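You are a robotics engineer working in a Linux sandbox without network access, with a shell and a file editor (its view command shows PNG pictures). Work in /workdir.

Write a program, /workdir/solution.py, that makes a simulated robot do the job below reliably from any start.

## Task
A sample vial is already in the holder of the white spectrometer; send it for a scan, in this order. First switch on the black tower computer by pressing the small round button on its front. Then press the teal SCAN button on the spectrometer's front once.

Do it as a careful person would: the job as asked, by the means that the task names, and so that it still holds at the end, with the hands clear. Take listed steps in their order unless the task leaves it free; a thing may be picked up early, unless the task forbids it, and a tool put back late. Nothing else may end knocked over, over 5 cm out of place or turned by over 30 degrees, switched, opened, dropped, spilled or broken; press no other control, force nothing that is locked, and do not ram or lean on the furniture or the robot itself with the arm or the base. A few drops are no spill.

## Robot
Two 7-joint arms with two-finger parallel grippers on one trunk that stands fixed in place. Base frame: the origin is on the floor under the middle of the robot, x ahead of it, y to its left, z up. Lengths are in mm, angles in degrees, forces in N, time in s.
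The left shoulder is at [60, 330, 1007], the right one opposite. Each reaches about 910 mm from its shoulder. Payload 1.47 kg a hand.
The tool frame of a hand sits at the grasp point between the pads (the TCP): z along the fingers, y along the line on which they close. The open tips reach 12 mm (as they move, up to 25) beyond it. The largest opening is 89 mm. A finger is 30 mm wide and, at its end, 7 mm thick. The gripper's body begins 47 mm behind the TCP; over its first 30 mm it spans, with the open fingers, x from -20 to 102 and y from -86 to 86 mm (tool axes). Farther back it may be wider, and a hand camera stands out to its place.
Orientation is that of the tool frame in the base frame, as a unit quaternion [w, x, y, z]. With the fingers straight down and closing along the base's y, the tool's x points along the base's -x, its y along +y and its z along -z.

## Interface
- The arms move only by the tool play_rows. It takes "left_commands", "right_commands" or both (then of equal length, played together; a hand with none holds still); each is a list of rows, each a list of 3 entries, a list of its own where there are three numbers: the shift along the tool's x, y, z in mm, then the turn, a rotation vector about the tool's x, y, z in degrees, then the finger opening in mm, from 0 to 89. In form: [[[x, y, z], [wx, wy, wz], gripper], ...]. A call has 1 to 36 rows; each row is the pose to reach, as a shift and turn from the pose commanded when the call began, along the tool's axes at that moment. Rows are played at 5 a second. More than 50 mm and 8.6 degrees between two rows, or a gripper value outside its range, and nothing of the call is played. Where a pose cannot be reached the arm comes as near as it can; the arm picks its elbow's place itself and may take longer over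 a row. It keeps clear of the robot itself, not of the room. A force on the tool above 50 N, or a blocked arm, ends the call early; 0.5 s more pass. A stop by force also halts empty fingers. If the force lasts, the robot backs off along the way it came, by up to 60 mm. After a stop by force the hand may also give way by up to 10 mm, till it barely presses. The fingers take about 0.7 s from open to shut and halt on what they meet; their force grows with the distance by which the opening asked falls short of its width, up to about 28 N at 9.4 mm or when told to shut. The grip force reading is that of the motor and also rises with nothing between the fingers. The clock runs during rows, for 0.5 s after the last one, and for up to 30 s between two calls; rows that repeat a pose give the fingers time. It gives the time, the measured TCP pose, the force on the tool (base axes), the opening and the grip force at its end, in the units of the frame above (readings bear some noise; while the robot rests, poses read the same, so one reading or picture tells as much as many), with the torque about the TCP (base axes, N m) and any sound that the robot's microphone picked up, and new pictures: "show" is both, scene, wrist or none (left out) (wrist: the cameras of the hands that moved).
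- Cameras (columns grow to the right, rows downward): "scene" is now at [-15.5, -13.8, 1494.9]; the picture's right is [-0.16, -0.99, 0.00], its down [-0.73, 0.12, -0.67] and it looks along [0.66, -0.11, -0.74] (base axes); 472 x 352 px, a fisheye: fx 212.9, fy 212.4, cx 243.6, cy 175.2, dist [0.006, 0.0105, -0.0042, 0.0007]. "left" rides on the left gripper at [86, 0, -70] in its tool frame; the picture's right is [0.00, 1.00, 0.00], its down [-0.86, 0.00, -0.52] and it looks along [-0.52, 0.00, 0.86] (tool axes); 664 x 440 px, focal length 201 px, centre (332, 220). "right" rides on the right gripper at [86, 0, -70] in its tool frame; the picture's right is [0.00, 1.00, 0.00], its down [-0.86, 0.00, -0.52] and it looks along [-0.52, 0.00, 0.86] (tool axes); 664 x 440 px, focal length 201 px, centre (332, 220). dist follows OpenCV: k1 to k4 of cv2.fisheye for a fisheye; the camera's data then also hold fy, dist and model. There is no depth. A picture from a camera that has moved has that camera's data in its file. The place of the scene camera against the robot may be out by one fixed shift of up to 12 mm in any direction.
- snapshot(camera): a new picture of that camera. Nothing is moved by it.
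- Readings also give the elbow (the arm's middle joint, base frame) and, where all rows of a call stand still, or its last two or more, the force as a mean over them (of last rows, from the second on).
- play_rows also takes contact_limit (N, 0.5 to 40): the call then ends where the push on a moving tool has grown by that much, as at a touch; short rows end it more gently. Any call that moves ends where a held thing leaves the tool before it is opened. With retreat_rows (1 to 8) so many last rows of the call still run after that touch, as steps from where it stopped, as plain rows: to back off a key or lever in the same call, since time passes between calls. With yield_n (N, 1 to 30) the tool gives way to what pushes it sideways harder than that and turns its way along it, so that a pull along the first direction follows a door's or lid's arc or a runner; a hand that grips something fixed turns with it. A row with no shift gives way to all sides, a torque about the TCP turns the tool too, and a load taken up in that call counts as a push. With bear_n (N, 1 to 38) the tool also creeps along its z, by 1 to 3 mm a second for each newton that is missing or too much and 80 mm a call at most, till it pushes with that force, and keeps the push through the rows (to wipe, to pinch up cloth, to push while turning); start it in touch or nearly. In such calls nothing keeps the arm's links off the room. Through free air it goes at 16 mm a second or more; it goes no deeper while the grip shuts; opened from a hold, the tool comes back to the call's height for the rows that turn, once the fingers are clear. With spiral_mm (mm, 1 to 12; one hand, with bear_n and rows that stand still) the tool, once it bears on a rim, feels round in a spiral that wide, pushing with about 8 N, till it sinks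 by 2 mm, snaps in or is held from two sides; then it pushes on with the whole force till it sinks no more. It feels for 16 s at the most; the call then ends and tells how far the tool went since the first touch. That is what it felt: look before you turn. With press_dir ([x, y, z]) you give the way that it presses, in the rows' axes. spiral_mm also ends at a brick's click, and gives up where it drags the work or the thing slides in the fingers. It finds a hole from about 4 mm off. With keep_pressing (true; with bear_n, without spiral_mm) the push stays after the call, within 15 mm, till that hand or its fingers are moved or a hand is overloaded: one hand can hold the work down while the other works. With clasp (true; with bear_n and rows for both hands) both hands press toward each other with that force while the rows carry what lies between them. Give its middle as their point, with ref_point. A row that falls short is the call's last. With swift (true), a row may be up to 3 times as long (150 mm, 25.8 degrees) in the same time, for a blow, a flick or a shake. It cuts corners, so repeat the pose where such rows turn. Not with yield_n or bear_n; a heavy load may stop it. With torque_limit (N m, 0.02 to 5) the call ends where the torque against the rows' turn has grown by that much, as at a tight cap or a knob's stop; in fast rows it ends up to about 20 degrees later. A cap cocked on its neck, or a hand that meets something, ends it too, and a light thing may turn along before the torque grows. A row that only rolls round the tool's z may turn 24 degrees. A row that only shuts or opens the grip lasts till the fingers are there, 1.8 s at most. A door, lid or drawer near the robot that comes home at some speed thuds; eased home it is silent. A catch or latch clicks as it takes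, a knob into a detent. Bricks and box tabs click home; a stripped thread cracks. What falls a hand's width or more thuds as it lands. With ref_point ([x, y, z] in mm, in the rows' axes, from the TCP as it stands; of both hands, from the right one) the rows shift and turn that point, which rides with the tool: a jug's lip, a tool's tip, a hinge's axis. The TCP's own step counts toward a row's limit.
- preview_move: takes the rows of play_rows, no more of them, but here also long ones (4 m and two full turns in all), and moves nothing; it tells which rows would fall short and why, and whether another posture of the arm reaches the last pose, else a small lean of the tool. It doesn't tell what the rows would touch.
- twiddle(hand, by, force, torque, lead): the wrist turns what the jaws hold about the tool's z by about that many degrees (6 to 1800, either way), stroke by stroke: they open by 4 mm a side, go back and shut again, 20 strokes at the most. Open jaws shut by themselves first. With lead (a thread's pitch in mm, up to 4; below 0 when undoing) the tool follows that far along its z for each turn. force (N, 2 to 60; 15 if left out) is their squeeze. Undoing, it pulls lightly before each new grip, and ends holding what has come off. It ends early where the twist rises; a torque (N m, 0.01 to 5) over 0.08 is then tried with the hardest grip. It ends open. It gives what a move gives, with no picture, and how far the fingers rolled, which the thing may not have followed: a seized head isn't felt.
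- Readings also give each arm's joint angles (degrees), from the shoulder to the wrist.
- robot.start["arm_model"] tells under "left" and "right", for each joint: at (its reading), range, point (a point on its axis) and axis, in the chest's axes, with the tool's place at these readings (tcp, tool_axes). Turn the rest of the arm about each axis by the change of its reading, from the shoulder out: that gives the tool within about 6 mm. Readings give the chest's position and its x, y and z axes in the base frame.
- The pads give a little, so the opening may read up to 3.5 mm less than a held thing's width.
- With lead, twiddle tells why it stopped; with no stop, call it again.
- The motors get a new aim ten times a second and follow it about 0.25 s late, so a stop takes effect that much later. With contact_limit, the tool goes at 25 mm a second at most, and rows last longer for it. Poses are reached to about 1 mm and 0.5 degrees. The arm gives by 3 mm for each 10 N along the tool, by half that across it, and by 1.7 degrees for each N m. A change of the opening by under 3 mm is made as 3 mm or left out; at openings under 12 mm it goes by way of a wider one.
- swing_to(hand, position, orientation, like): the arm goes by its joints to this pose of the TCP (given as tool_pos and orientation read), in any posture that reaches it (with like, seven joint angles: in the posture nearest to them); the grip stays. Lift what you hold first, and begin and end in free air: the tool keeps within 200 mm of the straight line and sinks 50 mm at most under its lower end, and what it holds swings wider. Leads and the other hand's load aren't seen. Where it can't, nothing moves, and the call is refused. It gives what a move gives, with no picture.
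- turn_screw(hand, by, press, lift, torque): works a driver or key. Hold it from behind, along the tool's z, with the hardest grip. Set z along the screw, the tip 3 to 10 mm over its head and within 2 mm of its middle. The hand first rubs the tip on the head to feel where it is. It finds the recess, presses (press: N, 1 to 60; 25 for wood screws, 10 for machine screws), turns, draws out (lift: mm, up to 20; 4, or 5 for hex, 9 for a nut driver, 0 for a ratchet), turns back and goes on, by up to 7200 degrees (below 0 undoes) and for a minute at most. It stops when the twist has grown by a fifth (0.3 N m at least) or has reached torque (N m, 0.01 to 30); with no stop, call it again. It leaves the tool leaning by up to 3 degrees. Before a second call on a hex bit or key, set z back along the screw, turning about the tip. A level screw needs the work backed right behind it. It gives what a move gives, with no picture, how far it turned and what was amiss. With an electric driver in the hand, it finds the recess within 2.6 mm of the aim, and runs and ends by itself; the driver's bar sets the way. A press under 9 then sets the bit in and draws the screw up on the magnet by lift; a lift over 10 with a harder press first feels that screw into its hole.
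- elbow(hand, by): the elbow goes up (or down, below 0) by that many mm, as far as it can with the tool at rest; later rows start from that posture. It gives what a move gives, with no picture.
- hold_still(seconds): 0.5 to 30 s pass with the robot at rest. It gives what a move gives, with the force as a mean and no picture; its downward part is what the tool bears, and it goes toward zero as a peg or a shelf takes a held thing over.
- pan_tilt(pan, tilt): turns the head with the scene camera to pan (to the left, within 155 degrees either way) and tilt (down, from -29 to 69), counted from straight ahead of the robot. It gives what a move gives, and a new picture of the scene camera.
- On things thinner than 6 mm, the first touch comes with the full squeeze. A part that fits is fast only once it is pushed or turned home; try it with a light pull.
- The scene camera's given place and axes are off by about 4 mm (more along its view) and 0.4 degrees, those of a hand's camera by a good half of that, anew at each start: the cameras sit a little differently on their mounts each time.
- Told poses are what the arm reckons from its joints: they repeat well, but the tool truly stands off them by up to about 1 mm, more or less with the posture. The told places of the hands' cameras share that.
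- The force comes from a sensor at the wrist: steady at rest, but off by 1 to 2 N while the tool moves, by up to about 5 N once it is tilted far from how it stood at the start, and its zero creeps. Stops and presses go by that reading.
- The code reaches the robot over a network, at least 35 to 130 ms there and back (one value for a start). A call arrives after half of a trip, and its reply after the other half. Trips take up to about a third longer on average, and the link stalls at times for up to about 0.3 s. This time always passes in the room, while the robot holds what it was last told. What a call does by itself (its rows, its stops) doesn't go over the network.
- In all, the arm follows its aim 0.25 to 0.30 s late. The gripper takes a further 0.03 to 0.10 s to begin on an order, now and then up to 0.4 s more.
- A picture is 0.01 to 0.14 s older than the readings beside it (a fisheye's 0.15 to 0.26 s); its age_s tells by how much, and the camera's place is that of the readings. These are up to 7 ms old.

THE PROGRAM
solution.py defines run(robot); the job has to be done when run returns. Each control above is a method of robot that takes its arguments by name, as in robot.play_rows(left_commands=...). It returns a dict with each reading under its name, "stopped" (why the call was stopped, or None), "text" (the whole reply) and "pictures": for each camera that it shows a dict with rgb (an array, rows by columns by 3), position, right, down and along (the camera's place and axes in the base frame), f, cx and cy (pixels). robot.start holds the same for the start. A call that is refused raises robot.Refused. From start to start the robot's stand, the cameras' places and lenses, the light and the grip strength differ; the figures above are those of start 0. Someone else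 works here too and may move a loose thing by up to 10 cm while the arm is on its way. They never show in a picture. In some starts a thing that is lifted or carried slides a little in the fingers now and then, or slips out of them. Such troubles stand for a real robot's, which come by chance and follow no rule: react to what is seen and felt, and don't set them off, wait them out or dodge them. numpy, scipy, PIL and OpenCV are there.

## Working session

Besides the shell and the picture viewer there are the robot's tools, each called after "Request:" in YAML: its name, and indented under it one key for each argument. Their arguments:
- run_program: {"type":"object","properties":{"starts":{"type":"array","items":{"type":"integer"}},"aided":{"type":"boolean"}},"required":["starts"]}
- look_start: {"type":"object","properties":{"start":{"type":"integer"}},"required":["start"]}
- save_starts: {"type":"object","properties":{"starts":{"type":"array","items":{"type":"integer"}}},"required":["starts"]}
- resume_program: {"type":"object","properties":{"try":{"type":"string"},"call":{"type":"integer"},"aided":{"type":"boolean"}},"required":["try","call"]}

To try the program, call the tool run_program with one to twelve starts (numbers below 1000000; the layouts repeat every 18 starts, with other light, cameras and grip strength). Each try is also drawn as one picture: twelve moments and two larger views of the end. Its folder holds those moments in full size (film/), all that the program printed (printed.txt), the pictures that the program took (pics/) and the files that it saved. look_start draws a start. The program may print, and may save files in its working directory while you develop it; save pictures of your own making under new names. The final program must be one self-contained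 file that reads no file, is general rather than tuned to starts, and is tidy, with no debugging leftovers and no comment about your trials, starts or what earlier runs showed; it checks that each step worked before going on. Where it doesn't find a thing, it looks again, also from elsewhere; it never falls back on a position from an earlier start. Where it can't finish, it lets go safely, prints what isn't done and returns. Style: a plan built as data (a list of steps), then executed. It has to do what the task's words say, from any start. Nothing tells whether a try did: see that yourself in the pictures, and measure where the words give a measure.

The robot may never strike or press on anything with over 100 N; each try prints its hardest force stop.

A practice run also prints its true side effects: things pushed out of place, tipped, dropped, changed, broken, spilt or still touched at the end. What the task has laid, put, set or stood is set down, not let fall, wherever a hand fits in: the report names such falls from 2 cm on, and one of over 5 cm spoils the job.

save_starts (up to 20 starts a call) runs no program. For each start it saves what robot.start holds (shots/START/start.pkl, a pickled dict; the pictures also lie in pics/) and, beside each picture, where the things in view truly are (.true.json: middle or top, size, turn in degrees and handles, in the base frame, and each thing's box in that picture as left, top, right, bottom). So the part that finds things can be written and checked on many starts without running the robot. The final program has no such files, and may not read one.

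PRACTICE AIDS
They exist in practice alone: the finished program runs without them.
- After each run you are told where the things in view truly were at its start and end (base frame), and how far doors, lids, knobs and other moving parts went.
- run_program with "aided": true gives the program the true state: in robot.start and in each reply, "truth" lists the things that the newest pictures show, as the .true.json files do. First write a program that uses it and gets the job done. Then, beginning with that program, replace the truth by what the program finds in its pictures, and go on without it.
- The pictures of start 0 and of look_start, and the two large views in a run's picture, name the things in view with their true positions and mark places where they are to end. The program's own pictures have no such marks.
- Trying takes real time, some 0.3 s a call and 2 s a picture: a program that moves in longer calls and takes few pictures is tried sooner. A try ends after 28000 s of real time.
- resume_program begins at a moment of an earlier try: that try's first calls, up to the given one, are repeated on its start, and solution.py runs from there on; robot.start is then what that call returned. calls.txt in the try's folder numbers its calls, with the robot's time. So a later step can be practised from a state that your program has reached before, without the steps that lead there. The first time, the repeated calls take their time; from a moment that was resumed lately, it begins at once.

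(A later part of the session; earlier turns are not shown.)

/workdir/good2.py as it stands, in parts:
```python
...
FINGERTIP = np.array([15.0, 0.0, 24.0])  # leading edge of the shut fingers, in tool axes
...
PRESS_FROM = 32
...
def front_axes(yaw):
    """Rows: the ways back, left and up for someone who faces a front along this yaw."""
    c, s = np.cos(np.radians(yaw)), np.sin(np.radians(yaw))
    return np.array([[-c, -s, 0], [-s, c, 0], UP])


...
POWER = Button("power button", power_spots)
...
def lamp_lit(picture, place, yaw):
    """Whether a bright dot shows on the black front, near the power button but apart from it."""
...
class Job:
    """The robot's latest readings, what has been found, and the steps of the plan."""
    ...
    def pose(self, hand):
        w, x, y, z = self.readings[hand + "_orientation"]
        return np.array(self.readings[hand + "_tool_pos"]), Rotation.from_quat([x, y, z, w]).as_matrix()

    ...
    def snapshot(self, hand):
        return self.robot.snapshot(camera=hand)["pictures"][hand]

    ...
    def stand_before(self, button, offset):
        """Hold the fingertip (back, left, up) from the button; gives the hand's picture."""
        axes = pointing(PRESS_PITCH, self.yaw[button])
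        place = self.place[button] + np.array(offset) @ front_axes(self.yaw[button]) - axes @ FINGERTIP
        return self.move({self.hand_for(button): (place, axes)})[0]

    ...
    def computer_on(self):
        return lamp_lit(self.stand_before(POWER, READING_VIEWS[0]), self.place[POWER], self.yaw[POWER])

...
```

View /workdir/a.png

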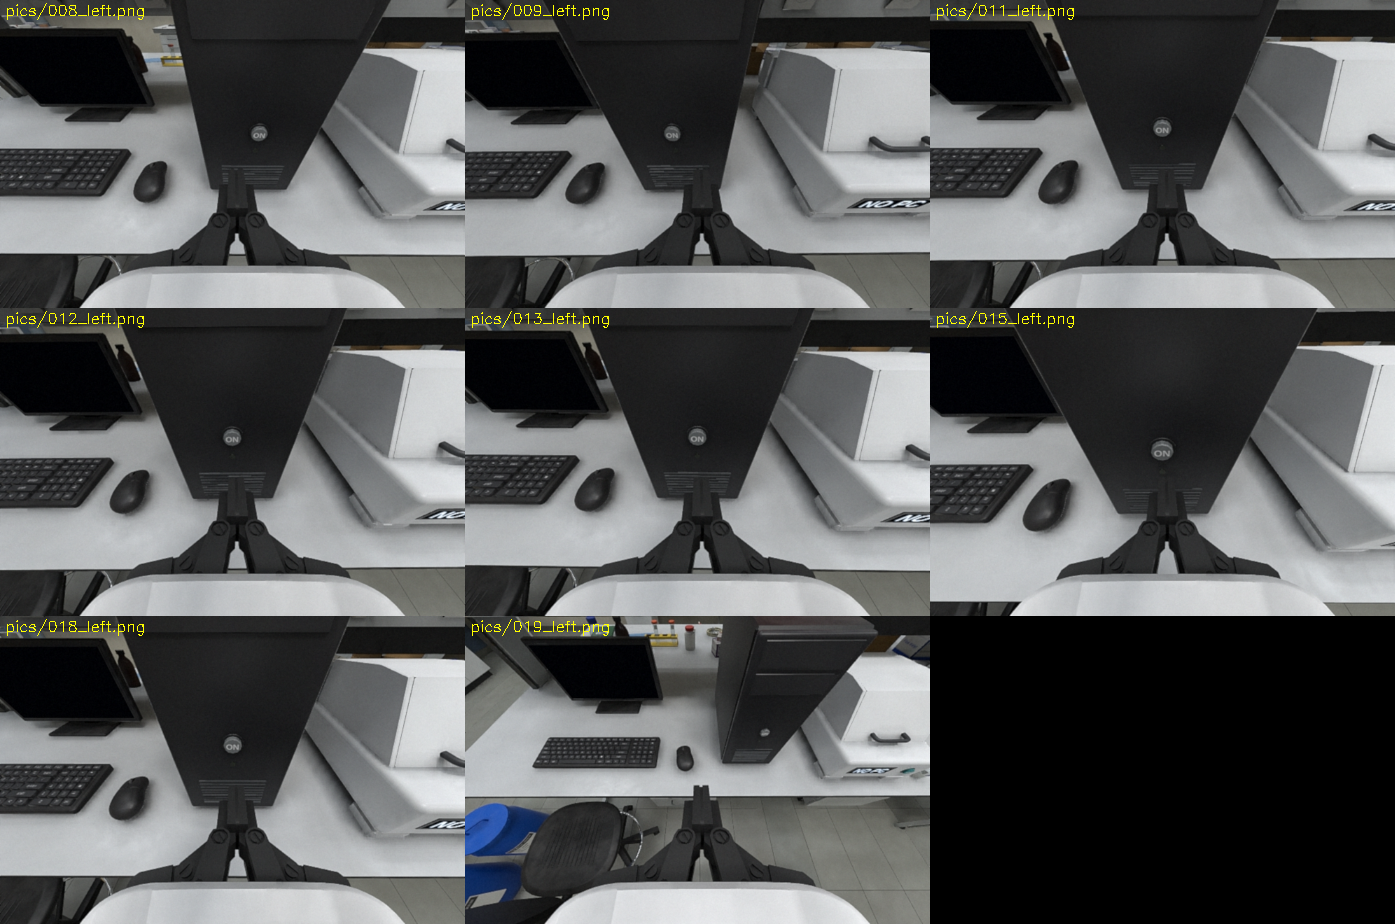

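```bash
cd /workdir && cat solution.py
```

```text
"""Switch the tower computer on, then start one scan on the spectrometer.

Both buttons are triangulated with the hand cameras, first from afar and then from close by, and
are pressed with the shut fingertips. The click, the computer's lamp and the spectrometer's
display tell whether each step took. Lengths are in mm, angles in degrees, in the base frame.
"""
from collections import namedtuple
from itertools import combinations

import cv2
import numpy as np
from scipy.spatial.transform import Rotation

UP = np.array([0.0, 0.0, 1.0])
SIDES = {"left": 1, "right": -1}
SHOULDER = np.array([60.0, 330.0, 1007.0])
REACH = 950
FINGERTIP = np.array([15.0, 0.0, 24.0])  # leading edge of the shut fingers, in tool axes

# Poses near the trunk from which the left hand overlooks the bench, as (place, pitch, yaw).
# The right hand mirrors them.
LOOKOUTS = [
    ((420, 400, 1230), 30, 0),
    ((420, 340, 1300), 30, 0),
    ((430, 280, 1210), 30, 0),
]
SPARE_LOOKOUTS = [
    ((430, 260, 1300), 25, -15),
    ((400, 480, 1300), 25, 15),
    ((420, 520, 1220), 20, 25),
    ((440, 400, 1190), 20, 0),
]
ELBOW_UP_POSTURE = [0, -45, 0, 140, 0, 10, 0]

# Places of the fingertip as (back, left, up) from a button.
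CLOSE_VIEWS = [(80, 35, 25), (80, -35, 25), (70, 0, 10)]
READING_VIEWS = [(70, 0, 10), (85, 30, 20), (85, -20, 35)]
PRESS_PITCH = 15
PRESS_FROM = 32
PRESS_FORCES = (7, 9, 12)  # N, for the first attempt and for repeats after a miss

BUTTON_WIDTH = (13, 42)
BOOT_TIMEOUT = 90
SCAN_TIMEOUT = 40
DISPLAY_WORDS = ("NO PC", "READY", "SCAN")
RESULT = "a result"  # any other lettering
WORD_SHAPE = (100, 20)

Spot = namedtuple("Spot", "pixel width inside around")
Button = namedtuple("Button", "name spots_in")
Step = namedtuple("Step", "what action arguments")


class Unfinished(Exception):
    """A step that cannot be completed."""


# Geometry

def front_axes(yaw):
    """Rows: the ways back, left and up for someone who faces a front along this yaw."""
    c, s = np.cos(np.radians(yaw)), np.sin(np.radians(yaw))
    return np.array([[-c, -s, 0], [-s, c, 0], UP])


def pointing(pitch, yaw):
    """Tool axes with the camera on top and the fingers pitched down along this yaw."""
    level = np.array([[0, 0, 1], [0, -1, 0], [1, 0, 0]])
    return Rotation.from_euler("ZY", [yaw, pitch], degrees=True).as_matrix() @ level


def lookout_pose(hand, lookout):
    place, pitch, yaw = lookout
    return np.multiply(place, [1, SIDES[hand], 1]), pointing(pitch, yaw * SIDES[hand])


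def ray(picture, pixel):
    across = (pixel[0] + 0.5 - picture["cx"]) / picture["f"]
    down = (pixel[1] + 0.5 - picture["cy"]) / picture["f"]
    way = picture["along"] + across * picture["right"] + down * picture["down"]
    return way / np.linalg.norm(way)


def project(picture, points):
    """The pixels of the points, and their depths."""
    offsets = points - picture["position"]
    depth = np.maximum(offsets @ picture["along"], 1e-3)
    column = picture["cx"] - 0.5 + picture["f"] * (offsets @ picture["right"]) / depth
    row = picture["cy"] - 0.5 + picture["f"] * (offsets @ picture["down"]) / depth
    return np.stack([column, row], axis=-1), depth


def triangulate(sightings):
    """The point nearest to the rays of these (picture, spot) pairs."""
    matrix, vector = np.zeros((3, 3)), np.zeros(3)
    for picture, spot in sightings:
        way = ray(picture, spot.pixel)
        across = np.eye(3) - np.outer(way, way)
        matrix += across
        vector += across @ picture["position"]
    return np.linalg.lstsq(matrix, vector, rcond=None)[0]


def within_reach(point):
    mirrored = np.array([point[0], abs(point[1]), point[2]])
    return point[0] > 480 and np.linalg.norm(mirrored - SHOULDER) < REACH


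# Finding the buttons

def balanced(picture):
    """The picture, smoothed and scaled so that its light surfaces are neutral and near 1."""
    rgb = cv2.GaussianBlur(picture["rgb"].astype(np.float32), (0, 0), 0.8)
    pixels = rgb[::3, ::3].reshape(-1, 3)
    pixels = pixels[pixels.max(axis=1) < 245]  # clipped pixels have lost their colour
    brightness = pixels.mean(axis=1)
    white = np.median(pixels[brightness >= np.percentile(brightness, 75)], axis=0)
    return rgb / np.maximum(white, 1)


def round_spots(mask, grey):
    """The compact oval patches of a mask, with the brightness inside and round them."""
    contours, tree = cv2.findContours(mask.astype(np.uint8), cv2.RETR_CCOMP, cv2.CHAIN_APPROX_NONE)
    angles = np.linspace(0, 2 * np.pi, 32, endpoint=False)
    circle = np.stack([np.cos(angles), np.sin(angles)], axis=1)
    spots = []
    for index, contour in enumerate(contours):
        area = cv2.contourArea(contour)
        if tree[0, index, 3] >= 0 or not 10 < area < 2500:
            continue
        hull = cv2.moments(cv2.convexHull(contour))
        middle = np.array([hull["m10"], hull["m01"]]) / hull["m00"]
        spread = np.array([[hull["mu20"], hull["mu11"]], [hull["mu11"], hull["mu02"]]])
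        variances, axes = np.linalg.eigh(spread / hull["m00"])
        radii = 2 * np.sqrt(np.maximum(variances, 0)) + 0.5
        if area < 0.7 * hull["m00"] or radii[0] < 0.35 * radii[1]:
            continue
        rings = [circle * size for size in (0.3 * radii, 0.6 * radii, 1.4 * radii + 2, 1.8 * radii + 2)]
        pixels = (middle + np.array(rings) @ axes.T).astype(np.float32)
        values = cv2.remap(grey, pixels, None, cv2.INTER_LINEAR, borderMode=cv2.BORDER_REPLICATE)
        spots.append(Spot(middle, 2 * radii[1], float(np.median(values[:2])), values[2:].ravel()))
    return spots


def power_spots(picture):
    """Light round spots that stand alone on a black surface."""
    grey = balanced(picture).mean(axis=2)
    floor = cv2.morphologyEx(grey, cv2.MORPH_OPEN, np.ones((41, 41), np.uint8))
    spots = []
    for spot in round_spots(grey > 1.45 * floor + 0.04, grey):
        black, brightest = np.percentile(spot.around, [50, 95])
        if black < min(0.4, 0.6 * spot.inside) and brightest - black < 0.3 * (spot.inside - black):
            spots.append(spot)
    return spots


def scan_spots(picture):
    """Teal round spots on a lighter surface."""
    rgb = balanced(picture)
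    red, green, blue = rgb.transpose(2, 0, 1)
    teal = (np.minimum(green, blue) - red - 0.5 * abs(green - blue)) / (rgb.sum(axis=2) + 0.2)
    mask = cv2.morphologyEx((teal > 0.05).astype(np.uint8), cv2.MORPH_CLOSE, np.ones((3, 3), np.uint8))
    return [spot for spot in round_spots(mask, rgb.mean(axis=2))
            if np.median(spot.around) > max(0.3, 1.15 * spot.inside)]


POWER = Button("power button", power_spots)
SCAN = Button("SCAN button", scan_spots)


def spot_at(picture, spots, point, slack):
    """The button-sized spot within so many pixels of where the point shows, or None."""
    pixel, depth = project(picture, point)
    for spot in spots:
        width = spot.width * depth / picture["f"]
        if np.linalg.norm(spot.pixel - pixel) < slack and BUTTON_WIDTH[0] < width < BUTTON_WIDTH[1]:
            return spot
    return None


def locate(button, pictures, near=None):
    """The place of the button on which most pictures agree, three at least, or None."""
    views = [(picture, button.spots_in(picture)) for picture in pictures]
    best, best_rank = None, None
    for (first, first_spots), (second, second_spots) in combinations(views, 2):
        for pair in ([(first, a), (second, b)] for a in first_spots for b in second_spots):
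            point = triangulate(pair)
            if not within_reach(point) or (near is not None and np.linalg.norm(point - near) > 130):
                continue
            matches = [(picture, spot_at(picture, spots, point, 4)) for picture, spots in views]
            sightings = [(picture, spot) for picture, spot in matches if spot is not None]
            if len(sightings) < 3:
                continue
            point = triangulate(sightings)
            misfit = np.mean([np.linalg.norm(project(picture, point)[0] - spot.pixel)
                              for picture, spot in sightings])
            rank = (len(sightings), -misfit)
            if best is None or rank > best_rank:
                best, best_rank = point, rank
    return best


def front_yaw(pictures, place):
    """The yaw along which to face the front at this place, from its level edges, or None."""
    detector = cv2.createLineSegmentDetector()
    yaws, weights = [], []
    for picture in pictures:
        lines = detector.detect(cv2.cvtColor(picture["rgb"], cv2.COLOR_RGB2GRAY))[0]
        middle, depth = project(picture, place)
        for ends in [] if lines is None else lines.reshape(-1, 2, 2):
            length = np.linalg.norm(ends[1] - ends[0])
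            distance = np.linalg.norm(ends.mean(axis=0) - middle) * depth / picture["f"]
            edge = np.cross(np.cross(ray(picture, ends[0]), ray(picture, ends[1])), UP)
            yaw = (np.degrees(np.arctan2(edge[1], edge[0])) % 180) - 90
            if length > 30 and distance < 130 and abs(yaw) < 35:
                yaws.append(yaw)
                weights.append(length)
    if len(yaws) < 3:
        return None
    order = np.argsort(yaws)
    running = np.cumsum(np.array(weights)[order])
    return float(np.array(yaws)[order][np.searchsorted(running, running[-1] / 2)])


# Reading the lamp and the display

def head_on(picture, image, place, yaw, half_width, half_height):
    """The front round a button as seen head on, at one pixel to the mm."""
    _, left, up = front_axes(yaw)
    rows, columns = np.mgrid[-half_height:half_height + 1, -half_width:half_width + 1]
    points = place - columns[..., None] * left - rows[..., None] * up
    pixels = project(picture, points)[0].astype(np.float32)
    return cv2.remap(image, pixels, None, cv2.INTER_LINEAR, borderMode=cv2.BORDER_REPLICATE)


def lamp_lit(picture, place, yaw):
    """Whether a bright dot shows on the black front, near the power button but apart from it."""
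    front = head_on(picture, balanced(picture).max(axis=2), place, yaw, 50, 50)
    bright = (front > max(0.5, 2 * np.median(front))).astype(np.uint8)
    cv2.circle(bright, (50, 50), 20, 0, cv2.FILLED)
    _, _, patches, _ = cv2.connectedComponentsWithStats(bright)
    return any(area >= 10 and max(width, height) < 25 and min(left, top) > 0
               and max(left + width, top + height) < len(bright)
               for left, top, width, height, area in patches[1:])


def cropped(ink):
    left, top, width, height = cv2.boundingRect((ink > 0.5).astype(np.uint8))
    return ink[top:top + height, left:left + width].astype(np.float32)


def word_pattern(ink):
    """Lettering at a standard size, normalised so that a dot product compares two words."""
    word = cv2.resize(ink, WORD_SHAPE, interpolation=cv2.INTER_AREA)
    word = cv2.GaussianBlur(word, (0, 0), 1.5).ravel()
    word = word - word.mean()
    return word / max(np.linalg.norm(word), 1e-6)


def likeness(ink, word):
    """How well the lettering begins with this word, 1 at best."""
    model = np.zeros((120, 80 * len(word)), np.uint8)
    cv2.putText(model, word, (20, 90), cv2.FONT_HERSHEY_SIMPLEX, 2.5, 1, 11)
    pattern = word_pattern(cropped(model))
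    height, width = ink.shape
    return max(pattern @ word_pattern(ink[:, :end]) for end in range(min(3 * height, width), width + 1))


def display_ink(picture, place, yaw):
    """The lettering (0 to 1) in the dark window beside the SCAN button, or None if none is seen."""
    grey = head_on(picture, picture["rgb"].astype(np.float32).mean(axis=2), place, yaw, 220, 60)
    housing = np.median(grey[40:81, 190:251])
    dark = (grey < 0.5 * housing).astype(np.uint8)
    contours, _ = cv2.findContours(dark, cv2.RETR_EXTERNAL, cv2.CHAIN_APPROX_SIMPLE)
    for contour in sorted(contours, key=cv2.contourArea, reverse=True):
        _, _, width, height = cv2.boundingRect(contour)
        if height < 15 or width < 2 * height or cv2.contourArea(contour) < 0.75 * width * height:
            continue
        window = np.zeros_like(dark)
        cv2.drawContours(window, [cv2.convexHull(contour)], -1, 1, cv2.FILLED)
        window = cv2.erode(window, np.ones((7, 7), np.uint8)) > 0
        black, white = np.percentile(grey[window], [10, 98])
        if white > black + 0.5 * housing:
            return cropped(window * np.clip((grey - black) / (white - black), 0, 1))
    return None


def first_word(ink):
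    score, word = max((likeness(ink, word), word) for word in DISPLAY_WORDS)
    return word if score > 0.58 else RESULT


# The job

class Job:
    """The robot's latest readings, what has been found, and the steps of the plan."""

    def __init__(self, robot):
        self.robot = robot
        self.readings = robot.start
        self.overviews = []
        self.place = {}
        self.yaw = {}
        self.hands_at_work = {}

    # Moving and looking

    def pose(self, hand):
        w, x, y, z = self.readings[hand + "_orientation"]
        return np.array(self.readings[hand + "_tool_pos"]), Rotation.from_quat([x, y, z, w]).as_matrix()

    def move(self, goals):
        """Take each hand straight to its (place, axes), fingers shut; gives their pictures."""
        moves, count = {}, 3
        for hand, (place, axes) in goals.items():
            now, now_axes = self.pose(hand)
            shift = now_axes.T @ (place - now)
            turn = Rotation.from_matrix(now_axes.T @ axes).as_rotvec(degrees=True)
            moves[hand] = shift, turn
            count = max(count, int(np.linalg.norm(shift) / 24) + 1, int(np.linalg.norm(turn) / 4) + 1)
        eased = (1 - np.cos(np.linspace(0, np.pi, min(count, 34) + 1)[1:])) / 2
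        commands = {hand + "_commands": [[(shift * part).tolist(), (turn * part).tolist(), 0]
                                         for part in [*eased, 1, 1]]
                    for hand, (shift, turn) in moves.items()}
        self.readings = self.robot.play_rows(**commands, show="wrist")
        if self.readings["stopped"]:
            raise Unfinished(f"a move was stopped: {self.readings['stopped']}")
        return [self.readings["pictures"].get(hand) or self.snapshot(hand) for hand in goals]

    def snapshot(self, hand):
        return self.robot.snapshot(camera=hand)["pictures"][hand]

    def wait(self, seconds):
        self.readings = self.robot.hold_still(seconds=seconds)

    def hand_for(self, button):
        return self.hands_at_work.setdefault(button, "left" if self.place[button][1] > 0 else "right")

    def stand_before(self, button, offset):
        """Hold the fingertip (back, left, up) from the button; gives the hand's picture."""
        axes = pointing(PRESS_PITCH, self.yaw[button])
        place = self.place[button] + np.array(offset) @ front_axes(self.yaw[button]) - axes @ FINGERTIP
        return self.move({self.hand_for(button): (place, axes)})[0]

    def look_closely(self, button):
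        """Measure the button and its front from close by; tells whether that succeeded."""
        for further in (0, 0, 30):
            pictures = [self.stand_before(button, np.add(view, (further, 0, further)))
                        for view in CLOSE_VIEWS]
            place = locate(button, pictures, near=self.place[button])
            if place is None:
                continue
            change = np.linalg.norm(place - self.place[button])
            yaw = front_yaw(pictures, place)
            self.place[button] = place
            self.yaw[button] = self.yaw[button] if yaw is None else yaw
            if change < 20:
                return True
        return False

    def in_place(self, button):
        """Whether the button still shows where it was measured."""
        picture = self.stand_before(button, CLOSE_VIEWS[-1])
        return spot_at(picture, button.spots_in(picture), self.place[button], 4) is not None

    def press(self, button, force):
        """One stroke onto the button and straight off again; tells whether it clicked."""
        if not self.in_place(button):
            self.measure(button)
        hand = self.hand_for(button)
        self.stand_before(button, (PRESS_FROM, 0, 0))
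        now, axes = self.pose(hand)
        back = front_axes(self.yaw[button])[0]
        miss = self.place[button] + PRESS_FROM * back - (now + axes @ FINGERTIP)
        if np.linalg.norm(miss) > 5:
            raise Unfinished(f"the hand cannot get in front of the {button.name}")
        stroke = [*range(4, PRESS_FROM - 14, 4), *range(PRESS_FROM - 14, PRESS_FROM + 14)]
        retreat = [stroke[-1] - way for way in (10, 25, 40)]
        rows = [[(-way * axes.T @ back).tolist(), [0, 0, 0], 0] for way in stroke + retreat]
        self.readings = self.robot.play_rows(**{hand + "_commands": rows}, contact_limit=force,
                                             retreat_rows=len(retreat))
        return "click" in str(self.readings.get("heard", ""))

    def computer_on(self):
        return lamp_lit(self.stand_before(POWER, READING_VIEWS[0]), self.place[POWER], self.yaw[POWER])

    def display(self):
        """What the spectrometer's display begins with, or None if no view shows it."""
        for view in READING_VIEWS:
            ink = display_ink(self.stand_before(SCAN, view), self.place[SCAN], self.yaw[SCAN])
            if ink is not None:
                return first_word(ink)
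        return None

    # Steps

    def raise_hands(self):
        for hand in SIDES:
            for lookout in LOOKOUTS:
                place, axes = lookout_pose(hand, lookout)
                x, y, z, w = Rotation.from_matrix(axes).as_quat().tolist()
                try:
                    self.readings = self.robot.swing_to(hand=hand, position=place.tolist(),
                                                        orientation=[w, x, y, z], like=ELBOW_UP_POSTURE)
                except self.robot.Refused:
                    continue
                if np.linalg.norm(self.pose(hand)[0] - place) < 15:
                    break
            else:
                raise Unfinished(f"the {hand} hand reaches no lookout")

    def survey(self, lookouts):
        for lookout in lookouts:
            self.overviews += self.move({hand: lookout_pose(hand, lookout) for hand in SIDES})

    def find(self, button):
        spare = list(SPARE_LOOKOUTS)
        while (place := locate(button, self.overviews)) is None:
            if not spare:
                raise Unfinished(f"the {button.name} is not seen from any lookout")
            self.survey([spare.pop(0)])
        self.place[button] = place
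        self.yaw[button] = front_yaw(self.overviews, place) or 0.0

    def measure(self, button):
        if self.look_closely(button):
            return
        self.withdraw()
        self.overviews = []
        self.survey(LOOKOUTS + SPARE_LOOKOUTS)
        self.find(button)
        if not self.look_closely(button):
            raise Unfinished(f"the {button.name} is not confirmed from close by")

    def switch_on(self):
        """The button toggles, so only a press that neither clicked nor lit the lamp is repeated."""
        if self.computer_on():
            return
        for force in PRESS_FORCES:
            clicked = self.press(POWER, force)
            if self.computer_on() or clicked:
                return
            self.measure(POWER)
        raise Unfinished("the power button does not respond")

    def await_display(self, text, timeout):
        deadline = self.readings["time_s"] + timeout
        while (shown := self.display()) != text:
            if self.readings["time_s"] > deadline:
                raise Unfinished(f"the display shows {shown or 'nothing legible'} instead of {text}")
            self.wait(1.5)

    def start_scan(self):
        """A press is repeated only if it did not click and the display still reads READY."""
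        for force in PRESS_FORCES:
            clicked = self.press(SCAN, force)
            shown = self.display()
            if shown == "SCAN" or (clicked and shown == RESULT):
                return
            if clicked or shown != "READY":
                raise Unfinished("SCAN was pressed, but the display shows no scan")
            self.measure(SCAN)
        raise Unfinished("the SCAN button does not respond")

    def withdraw(self):
        """Back each working hand straight off its front, then take it to its lookout."""
        for button, hand in list(self.hands_at_work.items()):
            now, axes = self.pose(hand)
            back = front_axes(self.yaw[button])[0]
            gap = (now + axes @ FINGERTIP - self.place[button]) @ back
            if gap < 60:
                self.move({hand: (now + (70 - gap) * back, axes)})
            place, axes = lookout_pose(hand, LOOKOUTS[0])
            self.move({hand: (place, axes)})
            if np.linalg.norm(self.pose(hand)[0] - place) > 50:
                raise Unfinished(f"the {hand} hand does not get back")
            del self.hands_at_work[button]


PLAN = [
    Step("raise the hands", Job.raise_hands, ()),
    Step("look over the bench", Job.survey, (LOOKOUTS,)),
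    Step("find the computer's power button", Job.find, (POWER,)),
    Step("find the spectrometer's SCAN button", Job.find, (SCAN,)),
    Step("measure the power button from close by", Job.measure, (POWER,)),
    Step("switch the computer on", Job.switch_on, ()),
    Step("take the hand off the computer", Job.withdraw, ()),
    Step("measure the SCAN button from close by", Job.measure, (SCAN,)),
    Step("wait until the spectrometer is ready", Job.await_display, ("READY", BOOT_TIMEOUT)),
    Step("press SCAN once", Job.start_scan, ()),
    Step("see the scan through", Job.await_display, (RESULT, SCAN_TIMEOUT)),
    Step("take the hand off the spectrometer", Job.withdraw, ()),
]


def run(robot):
    job = Job(robot)
    for index, step in enumerate(PLAN):
        try:
            step.action(job, *step.arguments)
        except (Unfinished, robot.Refused) as trouble:
            print(f"Stopped: {trouble}.")
            print("Not done: " + "; ".join(rest.what for rest in PLAN[index:]) + ".")
            try:
                job.withdraw()
            except (Unfinished, robot.Refused) as further:
                print(f"The hands are not clear: {further}.")
            return
    print("Done: the computer is on and the sample has been scanned.")
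```

```bash
cd /workdir && ls; ls runs | tail -40; ls runs/008_start36003; cat runs/008_start36003/calls.txt | cut -c1-300; cat runs/008_start36003/printed.txt
```

```text
a.png
b.png
base.txt
check.py
good1.py
good2.py
ik.py
lib.py
m0.png
m1.png
marg.py
mont.py
off.py
off2.py
pics
runs
shots
solution.py
start0
stress.py
summ.py
view1.py
z.png
004_start2
004_start3
004_start4
004_start5
004_start6
004_start7
004_start8
005_start10
005_start12
005_start14
005_start15
005_start17
005_start9
006_start0
006_start1
006_start2
007_start101
007_start123456
007_start2024
007_start250001
007_start3333
007_start40417
007_start55555
007_start61234
007_start70007
007_start812345
007_start90210
007_start999983
008_start18000
008_start180000
008_start360003
008_start36003
008_start450004
008_start540006
008_start54006
008_start630007
008_start720009
008_start72009
008_start810013
008_start90004
calls.txt
film
film.png
pics
printed.txt
solution.py
1 3.9 s swing_to
2 7.1 s swing_to
3 8.7 s play_rows
4 10.6 s play_rows
5 12.7 s play_rows
6 16.2 s play_rows
7 17.9 s play_rows
8 19.5 s play_rows
9 21.4 s play_rows
10 23.0 s play_rows
11 24.7 s play_rows
12 31.5 s play_rows
13 33.2 s play_rows
14 36.7 s play_rows
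15 40.5 s play_rows
16 42.1 s play_rows
17 43.8 s play_rows
18 45.7 s play_rows
19 47.9 s hold_still
20 49.5 s play_rows
21 51.7 s hold_still
22 53.3 s play_rows
23 55.5 s hold_still
24 57.1 s play_rows
25 59.2 s hold_still
26 60.9 s play_rows
27 63.0 s hold_still
28 64.7 s play_rows
29 66.8 s hold_still
30 68.5 s play_rows
31 70.7 s hold_still
32 72.3 s play_rows
33 74.5 s hold_still
34 76.2 s play_rows
35 78.3 s hold_still
36 80.0 s play_rows
37 82.1 s hold_still
38 83.8 s play_rows
39 85.9 s hold_still
40 87.6 s play_rows
41 89.7 s hold_still
42 91.4 s play_rows
43 93.5 s hold_still
44 95.2 s play_rows
45 97.4 s hold_still
46 99.1 s play_rows
47 101.2 s hold_still
48 102.9 s play_rows
49 105.0 s hold_still
50 106.7 s play_rows
51 108.8 s hold_still
52 110.5 s play_rows
53 112.6 s hold_still
54 114.3 s play_rows
55 116.5 s hold_still
56 118.1 s play_rows
57 120.2 s hold_still
58 121.9 s play_rows
59 124.1 s hold_still
60 125.8 s play_rows
61 127.9 s hold_still
62 129.6 s play_rows
63 131.7 s hold_still
64 133.4 s play_rows
65 135.5 s hold_still
66 137.1 s play_rows
67 141.0 s play_rows
Stopped: the display shows NO PC instead of READY.
Not done: wait until the spectrometer is ready; press SCAN once; see the scan through; take the hand off the spectrometer.
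```

```bash
cd /workdir && python3 - <<'E'
s=open('good2.py').read()
s=s.replace('''        return "click" in str(self.readings.get("heard", ""))''','''        print("PRESS", button.name, self.place[button], self.yaw[button]); print(self.readings["text"]); print(self.readings.get("truth"))
        return "click" in str(self.readings.get("heard", ""))''')
s=s.replace('BOOT_TIMEOUT = 90','BOOT_TIMEOUT = 10')
open('solution.py','w').write(s)
E
```

```text
(no output)
```

Request:
run_program:
  starts: [36003]
  aided: true

```text
start 36003: the program ran to its end; ended at 70 s after 28 calls; force stops 0; side effects: none; picture: runs/009_start36003/film.png
truly, at the start (base frame, mm): computer power button middle [661.0, 230.0, 1070.0], slid to -0.0 (shut 0.0, open 3.0); raman spectrometer scan button middle [601.0, -225.0, 970.0], slid to -0.0 (shut 0.0, open 3.0); sample vial middle [620.0, -350.0, 929.0], turned -90.0 degrees
truly, at the end (base frame, mm): computer power button middle [661.0, 230.0, 1070.0], slid to -0.0 (shut 0.0, open 3.0); raman spectrometer scan button middle [601.0, -225.0, 970.0], slid to -0.0 (shut 0.0, open 3.0); vial cap middle [620.0, -349.0, 955.0], turned -90.0 degrees; sample vial middle [620.0, -350.0, 929.0], turned -90.0 degrees; vial cap middle [720.0, -373.0, 955.0], turned -90.0 degrees; beaker middle [650.0, -580.0, 948.0], turned -90.0 degrees; computer mouse middle [690.0, 450.0, 919.0], turned -80.0 degrees; sample vial middle [720.0, -374.0, 929.0], turned -90.0 degrees
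truly, parts that move: computer power button slides from 0 (shut) to 3 (open) mm: -0 at the start, -0 to -0 on the way, -0 at the end; raman spectrometer scan button slides from 0 (shut) to 3 (open) mm: -0 at the start, -0 to -0 on the way, -0 at the end; raman spectrometer lid turns from 0 (shut) to 62 (open) degrees: -0 at the start, -0 to -0 on the way, -0 at the end
0.0, 'shut_open': [0.0, 62.0]}]
PRESS SCAN button [ 604.12416139 -226.21539535  970.01802098] -0.2199178101715944
time_s: 54.6
left_tool_pos: [419.7, 398.9, 1230.7]
left_orientation: [-0.003, 0.866, -0.001, 0.5]
left_contact_force: [-0.3, -0.4, 0.3]
left_ft_torque: [0.03, -0.01, 0.05]
left_opening: 0.0
left_gripper_force: 13.7
left_joint angles: [-10.3, -58.8, -3.6, 146.7, 15.8, 33.9, -22.3]
left_elbow: [-160.1, 293.1, 1203.8]
right_tool_pos: [534.4, -226.5, 962.9]
right_orientation: [0.0, 0.795, 0.002, 0.606]
right_contact_force: [-0.3, 0.1, 0.7]
right_ft_torque: [0.02, 0.11, 0.01]
right_opening: 0.0
right_gripper_force: 17.9
right_joint angles: [-6.6, 15.1, 34.6, 158.1, 29.9, -70.4, -12.7]
right_elbow: [181.1, -314.0, 1278.9]
right joints allow a turn about the tool's z of: [230.0, -170.0]
a touch in row 20; it went on from row 33
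chest position: [0.2, -0.0, 1007.0]
chest axes: [[1.0, 0.0, 0.0], [0.0, 1.0, 0.0], [0.0, 0.0, 1.0]]
head pan, tilt: [-2.9, 42.4]
heard: click
[{'name': 'computer power button', 'centre': [661.0, 230.0, 1070.0], 'handles': [[658.0, 230.0, 1070.0]], 'moves': 'slides', 'axis': [1.0, 0.0, 0.0], 'now': -0.0, 'shut_open': [0.0, 3.0]}, {'name': 'raman spectrometer scan button', 'centre': [601.0, -225.0, 970.0], 'handles': [[598.0, -225.0, 970.0]], 'moves': 'slides', 'axis': [1.0, 0.0, 0.0], 'now': -0.0, 'shut_open': [0.0, 3.0]}, {'name': 'vial cap', 'centre': [620.0, -349.0, 955.0], 'size': [28.0, 28.0, 12.0], 'yaw': -90.0, 'tilt': 0, 'foot_top_z': [949.0, 961.0]}, {'name': 'sample vial', 'centre': [620.0, -350.0, 929.0], 'size': [28.0, 28.0, 58.0], 'yaw': -90.0, 'tilt': 0, 'foot_top_z': [900.0, 958.0]}, {'name': 'vial cap', 'centre': [720.0, -373.0, 955.0], 'size': [28.0, 28.0, 12.0], 'yaw': -90.0, 'tilt': 0, 'foot_top_z': [949.0, 961.0]}, {'name': 'sample vial', 'centre': [720.0, -374.0, 929.0], 'size': [28.0, 28.0, 58.0], 'yaw': -90.0, 'tilt': 0, 'foot_top_z': [900.0, 958.0]}, {'name': 'raman spectrometer lid', 'centre': [821.0, -150.0, 1089.0], 'handles': [[665.0, -150.0, 1032.0]], 'moves': 'turns', 'axis': [0.0, 1.0, 0.0], 'pivot': [963.0, -150.0, 1115.0], 'now': -0.0, 'shut_open': [0.0, 62.0]}, {'name': 'beaker', 'centre': [650.0, -580.0, 948.0], 'size': [76.0, 72.0, 95.0], 'yaw': -90.0, 'tilt': 0, 'foot_top_z': [900.0, 995.0]}, {'name': 'computer mouse', 'centre': [690.0, 450.0, 919.0], 'size': [63.0, 112.0, 38.0], 'yaw': -80.0, 'tilt': 0, 'foot_top_z': [900.0, 938.0]}]
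Done: the computer is on and the sample has been scanned.
```

```bash
cd /workdir && head -22 runs/009_start36003/printed.txt | cut -c1-250; head -14 runs/009_start36003/calls.txt
```

```text
PRESS power button [ 659.72887623  226.52910699 1071.33326072] 0.12667167107082378
time_s: 31.3
left_tool_pos: [593.3, 225.6, 1062.6]
left_orientation: [-0.001, 0.792, 0.004, 0.61]
left_contact_force: [-0.1, 0.0, -0.1]
left_ft_torque: [0.01, -0.04, 0.0]
left_opening: 0.0
left_gripper_force: 13.6
left_joint angles: [-12.0, 0.2, 37.4, 146.5, 35.5, -46.2, -19.2]
left_elbow: [107.9, 308.1, 1299.9]
right_tool_pos: [430.0, -279.5, 1210.0]
right_orientation: [0.001, 0.866, 0.0, 0.499]
right_contact_force: [-0.8, 0.5, 1.1]
right_ft_torque: [-0.01, 0.1, -0.04]
right_opening: 0.0
right_gripper_force: 17.7
right_joint angles: [-11.7, -61.1, 16.5, 149.9, 20.3, 30.4, -7.0]
right_elbow: [-164.1, -268.0, 1192.9]
left joints allow a turn about the tool's z of: [150.0, -190.0]
a touch in row 24; it went on from row 33
chest position: [0.1, 0.1, 1007.0]
chest axes: [[1.0, 0.0, 0.0001], [0.0, 1.0, -0.0001], [-0.0001, 0.0001, 1.0]]
1 3.9 s swing_to
2 7.1 s swing_to
3 8.7 s play_rows
4 10.6 s play_rows
5 12.7 s play_rows
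6 16.1 s play_rows
7 17.8 s play_rows
8 19.5 s play_rows
9 21.3 s play_rows
10 23.0 s play_rows
11 24.7 s play_rows
12 31.3 s play_rows
13 33.0 s play_rows
14 36.5 s play_rows
```

```bash
cd /workdir && cat > solution.py <<'E'
def run(robot):
    print(robot.start["text"])
    print({k:v for k,v in robot.start.items() if k not in ("pictures","text","arm_model")})
    r=robot.snapshot(camera="left")
    robot.hold_still(seconds=3)
    r=robot.snapshot(camera="left")
    r=robot.snapshot(camera="scene")
E
```

```text
(no output)
```

Request:
resume_program:
  try: "008_start36003"
  call: 12
  aided: true

```text
start 36003: the program ran to its end; ended at 36 s after 4 calls; force stops 0; side effects: none; picture: runs/010_start36003/film.png
truly, at the start (base frame, mm): computer power button middle [661.0, 230.0, 1070.0], slid to -0.0 (shut 0.0, open 3.0); raman spectrometer scan button middle [601.0, -225.0, 970.0], slid to -0.0 (shut 0.0, open 3.0); sample vial middle [620.0, -350.0, 929.0], turned -90.0 degrees
truly, at the end (base frame, mm): computer power button middle [661.0, 230.0, 1070.0], slid to -0.0 (shut 0.0, open 3.0); raman spectrometer scan button middle [601.0, -225.0, 970.0], slid to -0.0 (shut 0.0, open 3.0); computer mouse middle [690.0, 450.0, 919.0], turned -80.0 degrees; vial cap middle [620.0, -349.0, 955.0], turned -90.0 degrees; sample vial middle [620.0, -350.0, 929.0], turned -90.0 degrees; vial cap middle [720.0, -373.0, 955.0], turned -90.0 degrees; sample vial middle [720.0, -374.0, 929.0], turned -90.0 degrees; raman spectrometer lid middle [821.0, -150.0, 1089.0], turned to -0.0 degrees (shut 0.0, open 62.0)
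truly, parts that move: computer power button slides from 0 (shut) to 3 (open) mm: -0 at the start, -0 to -0 on the way, -0 at the end; raman spectrometer scan button slides from 0 (shut) to 3 (open) mm: -0 at the start, -0 to -0 on the way, -0 at the end; raman spectrometer lid turns from 0 (shut) to 62 (open) degrees: -0 at the start, -0 to -0 on the way, -0 at the end
6.7, 34.9, -45.5, -19.2]
left_elbow: [105.0, 307.0, 1299.8]
right_tool_pos: [430.2, -280.7, 1210.5]
right_orientation: [0.002, 0.866, -0.001, 0.501]
right_contact_force: [-0.6, 0.3, 0.9]
right_ft_torque: [-0.01, 0.09, -0.03]
right_opening: 0.0
right_gripper_force: 17.6
right_joint angles: [-11.8, -61.1, 16.5, 150.1, 20.2, 30.1, -6.8]
right_elbow: [-163.9, -268.0, 1193.1]
left joints allow a turn about the tool's z of: [150.0, -190.0]
a touch in row 25; it went on from row 33
chest position: [0.2, -0.0, 1007.0]
chest axes: [[1.0, 0.0, 0.0], [0.0, 1.0, 0.0], [0.0, 0.0, 1.0]]
head pan, tilt: [-2.9, 42.4]
heard: click
{'stopped': None, 'time_s': 31.5, 'left_tool_pos': [593.3, 226.4, 1063.4], 'left_orientation': [-0.002, 0.793, -0.001, 0.609], 'left_contact_force': [0.0, 0.0, -0.1], 'left_ft_torque': [0.0, -0.03, 0.0], 'left_opening': 0.0, 'left_gripper_force': 13.5, 'left_joint angles': [-14.0, -0.4, 39.0, 146.7, 34.9, -45.5, -19.2], 'left_elbow': [105.0, 307.0, 1299.8], 'right_tool_pos': [430.2, -280.7, 1210.5], 'right_orientation': [0.002, 0.866, -0.001, 0.501], 'right_contact_force': [-0.6, 0.3, 0.9], 'right_ft_torque': [-0.01, 0.09, -0.03], 'right_opening': 0.0, 'right_gripper_force': 17.6, 'right_joint angles': [-11.8, -61.1, 16.5, 150.1, 20.2, 30.1, -6.8], 'right_elbow': [-163.9, -268.0, 1193.1], "left joints allow a turn about the tool's z of": [150.0, -190.0], 'a touch in row 25; it went on from row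 33': '', 'chest position': [0.2, -0.0, 1007.0], 'chest axes': [[1.0, 0.0, 0.0], [0.0, 1.0, 0.0], [0.0, 0.0, 1.0]], 'head pan, tilt': [-2.9, 42.4], 'heard': 'click', 'truth': [{'name': 'computer power button', 'centre': [661.0, 230.0, 1070.0], 'handles': [[658.0, 230.0, 1070.0]], 'moves': 'slides', 'axis': [1.0, 0.0, 0.0], 'now': -0.0, 'shut_open': [0.0, 3.0]}, {'name': 'raman spectrometer scan button', 'centre': [601.0, -225.0, 970.0], 'handles': [[598.0, -225.0, 970.0]], 'moves': 'slides', 'axis': [1.0, 0.0, 0.0], 'now': -0.0, 'shut_open': [0.0, 3.0]}, {'name': 'computer mouse', 'centre': [690.0, 450.0, 919.0], 'size': [63.0, 112.0, 38.0], 'yaw': -80.0, 'tilt': 0, 'foot_top_z': [900.0, 938.0]}, {'name': 'sample vial', 'centre': [620.0, -350.0, 929.0], 'size': [28.0, 28.0, 58.0], 'yaw': -90.0, 'tilt': 0, 'foot_top_z': [900.0, 958.0]}, {'name': 'raman spectrometer lid', 'centre': [821.0, -150.0, 1089.0], 'handles': [[665.0, -150.0, 1032.0]], 'moves': 'turns', 'axis': [0.0, 1.0, 0.0], 'pivot': [963.0, -150.0, 1115.0], 'now': -0.0, 'shut_open': [0.0, 62.0]}]}
```

```bash
cd /workdir && ls runs/010_start36003/pics runs/010_start36003; cat runs/010_start36003/calls.txt; python3 - <<'E'
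from PIL import Image
import glob
fs=sorted(glob.glob('runs/010_start36003/pics/*.png'))
print(fs)
ims=[Image.open(f).convert('RGB') for f in fs][-4:]
W=max(i.width for i in ims);H=max(i.height for i in ims)
m=Image.new('RGB',(2*W,2*H))
for k,i in enumerate(ims): m.paste(i,((k%2)*W,(k//2)*H))
m.save('a.png')
E
```

```text
runs/010_start36003:
calls.txt
film
film.png
pics
printed.txt
solution.py

runs/010_start36003/pics:
019_left.json
019_left.png
021_left.json
021_left.png
022_scene.json
022_scene.png
1 3.9 s swing_to
2 7.1 s swing_to
3 8.7 s play_rows
4 10.6 s play_rows
5 12.7 s play_rows
6 16.2 s play_rows
7 17.9 s play_rows
8 19.5 s play_rows
9 21.4 s play_rows
10 23.0 s play_rows
11 24.7 s play_rows
12 31.5 s play_rows
13 31.6 s snapshot
14 35.3 s hold_still
15 35.4 s snapshot
16 35.5 s snapshot
['runs/010_start36003/pics/019_left.png', 'runs/010_start36003/pics/021_left.png', 'runs/010_start36003/pics/022_scene.png']
```

View /workdir/a.png

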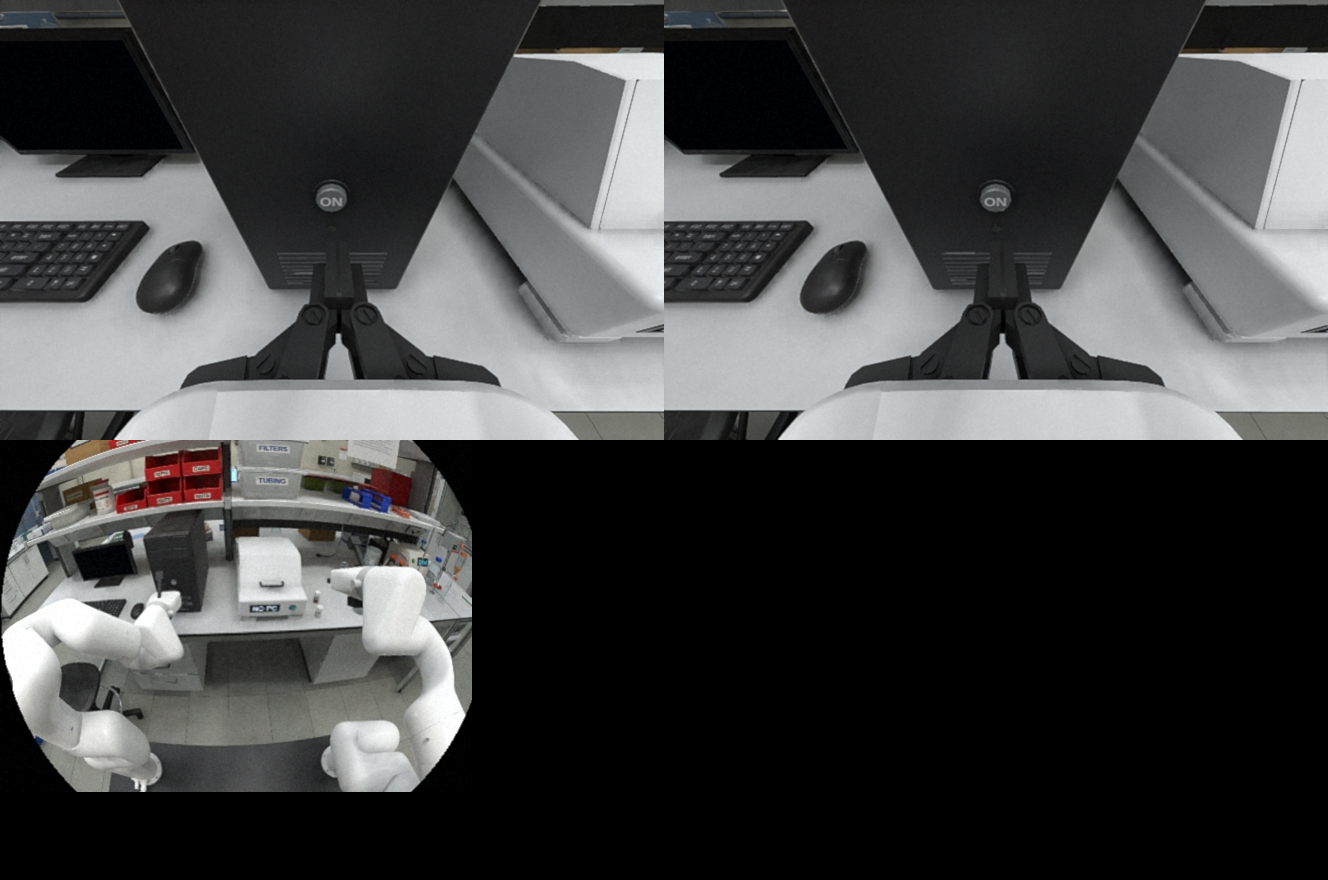

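```bash
cd /workdir && python3 - <<'E'
s=open('good2.py').read()
s=s[:s.index('def run(robot):')]
open('base_lib.txt','w').write(s)
s+='''
def btn(r,name="computer power button"):
    for t in r.get("truth",[]):
        if t["name"]==name: return t["now"]

def run(robot):
    job=Job(robot)
    job.place[POWER]=np.array([658.4,226.5,1072.6]); job.yaw[POWER]=0.0
    hand="left"
    back=front_axes(0)[0]
    # slow static stroke
    for rep in range(1):
        job.stand_before(POWER,(10,0,0))
        for k in range(30):
            now,axes=job.pose(hand)
            r=job.readings=robot.play_rows(left_commands=[[(-0.7*axes.T@back).tolist(),[0,0,0],0]]*3,show="wrist")
            now,axes=job.pose(hand)
            print(k,np.round(now+axes@FINGERTIP,1),r["left_contact_force"],btn(r),r.get("heard"),lamp_lit(r["pictures"]["left"],job.place[POWER],0))
            if np.linalg.norm(r["left_contact_force"])>14: break
        for k in range(10):
            now,axes=job.pose(hand)
            r=job.readings=robot.play_rows(left_commands=[[(1.0*axes.T@back).tolist(),[0,0,0],0]]*3,show="wrist")
            now,axes=job.pose(hand)
            print(k,np.round(now+axes@FINGERTIP,1),r["left_contact_force"],btn(r),r.get("heard"),lamp_lit(r["pictures"]["left"],job.place[POWER],0))
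    print("on",job.computer_on())
    for k in range(14):
        job.stand_before(POWER,(PRESS_FROM,0,0))
        now,axes=job.pose(hand)
        stroke = [*range(4, PRESS_FROM - 14, 4), *range(PRESS_FROM - 14, PRESS_FROM + 14)]
        retreat = [stroke[-1] - way for way in (10, 25, 40)]
        rows = [[(-way * axes.T @ back).tolist(), [0, 0, 0], 0] for way in stroke + retreat]
        r=job.readings = robot.play_rows(left_commands=rows, contact_limit=7,retreat_rows=3)
        now,axes=job.pose(hand)
        print(k,[x for x in r if "touch" in x],r.get("heard"),np.round(now+axes@FINGERTIP,1),job.computer_on())
'''
open('solution.py','w').write(s)
E
```

```text
(no output)
```

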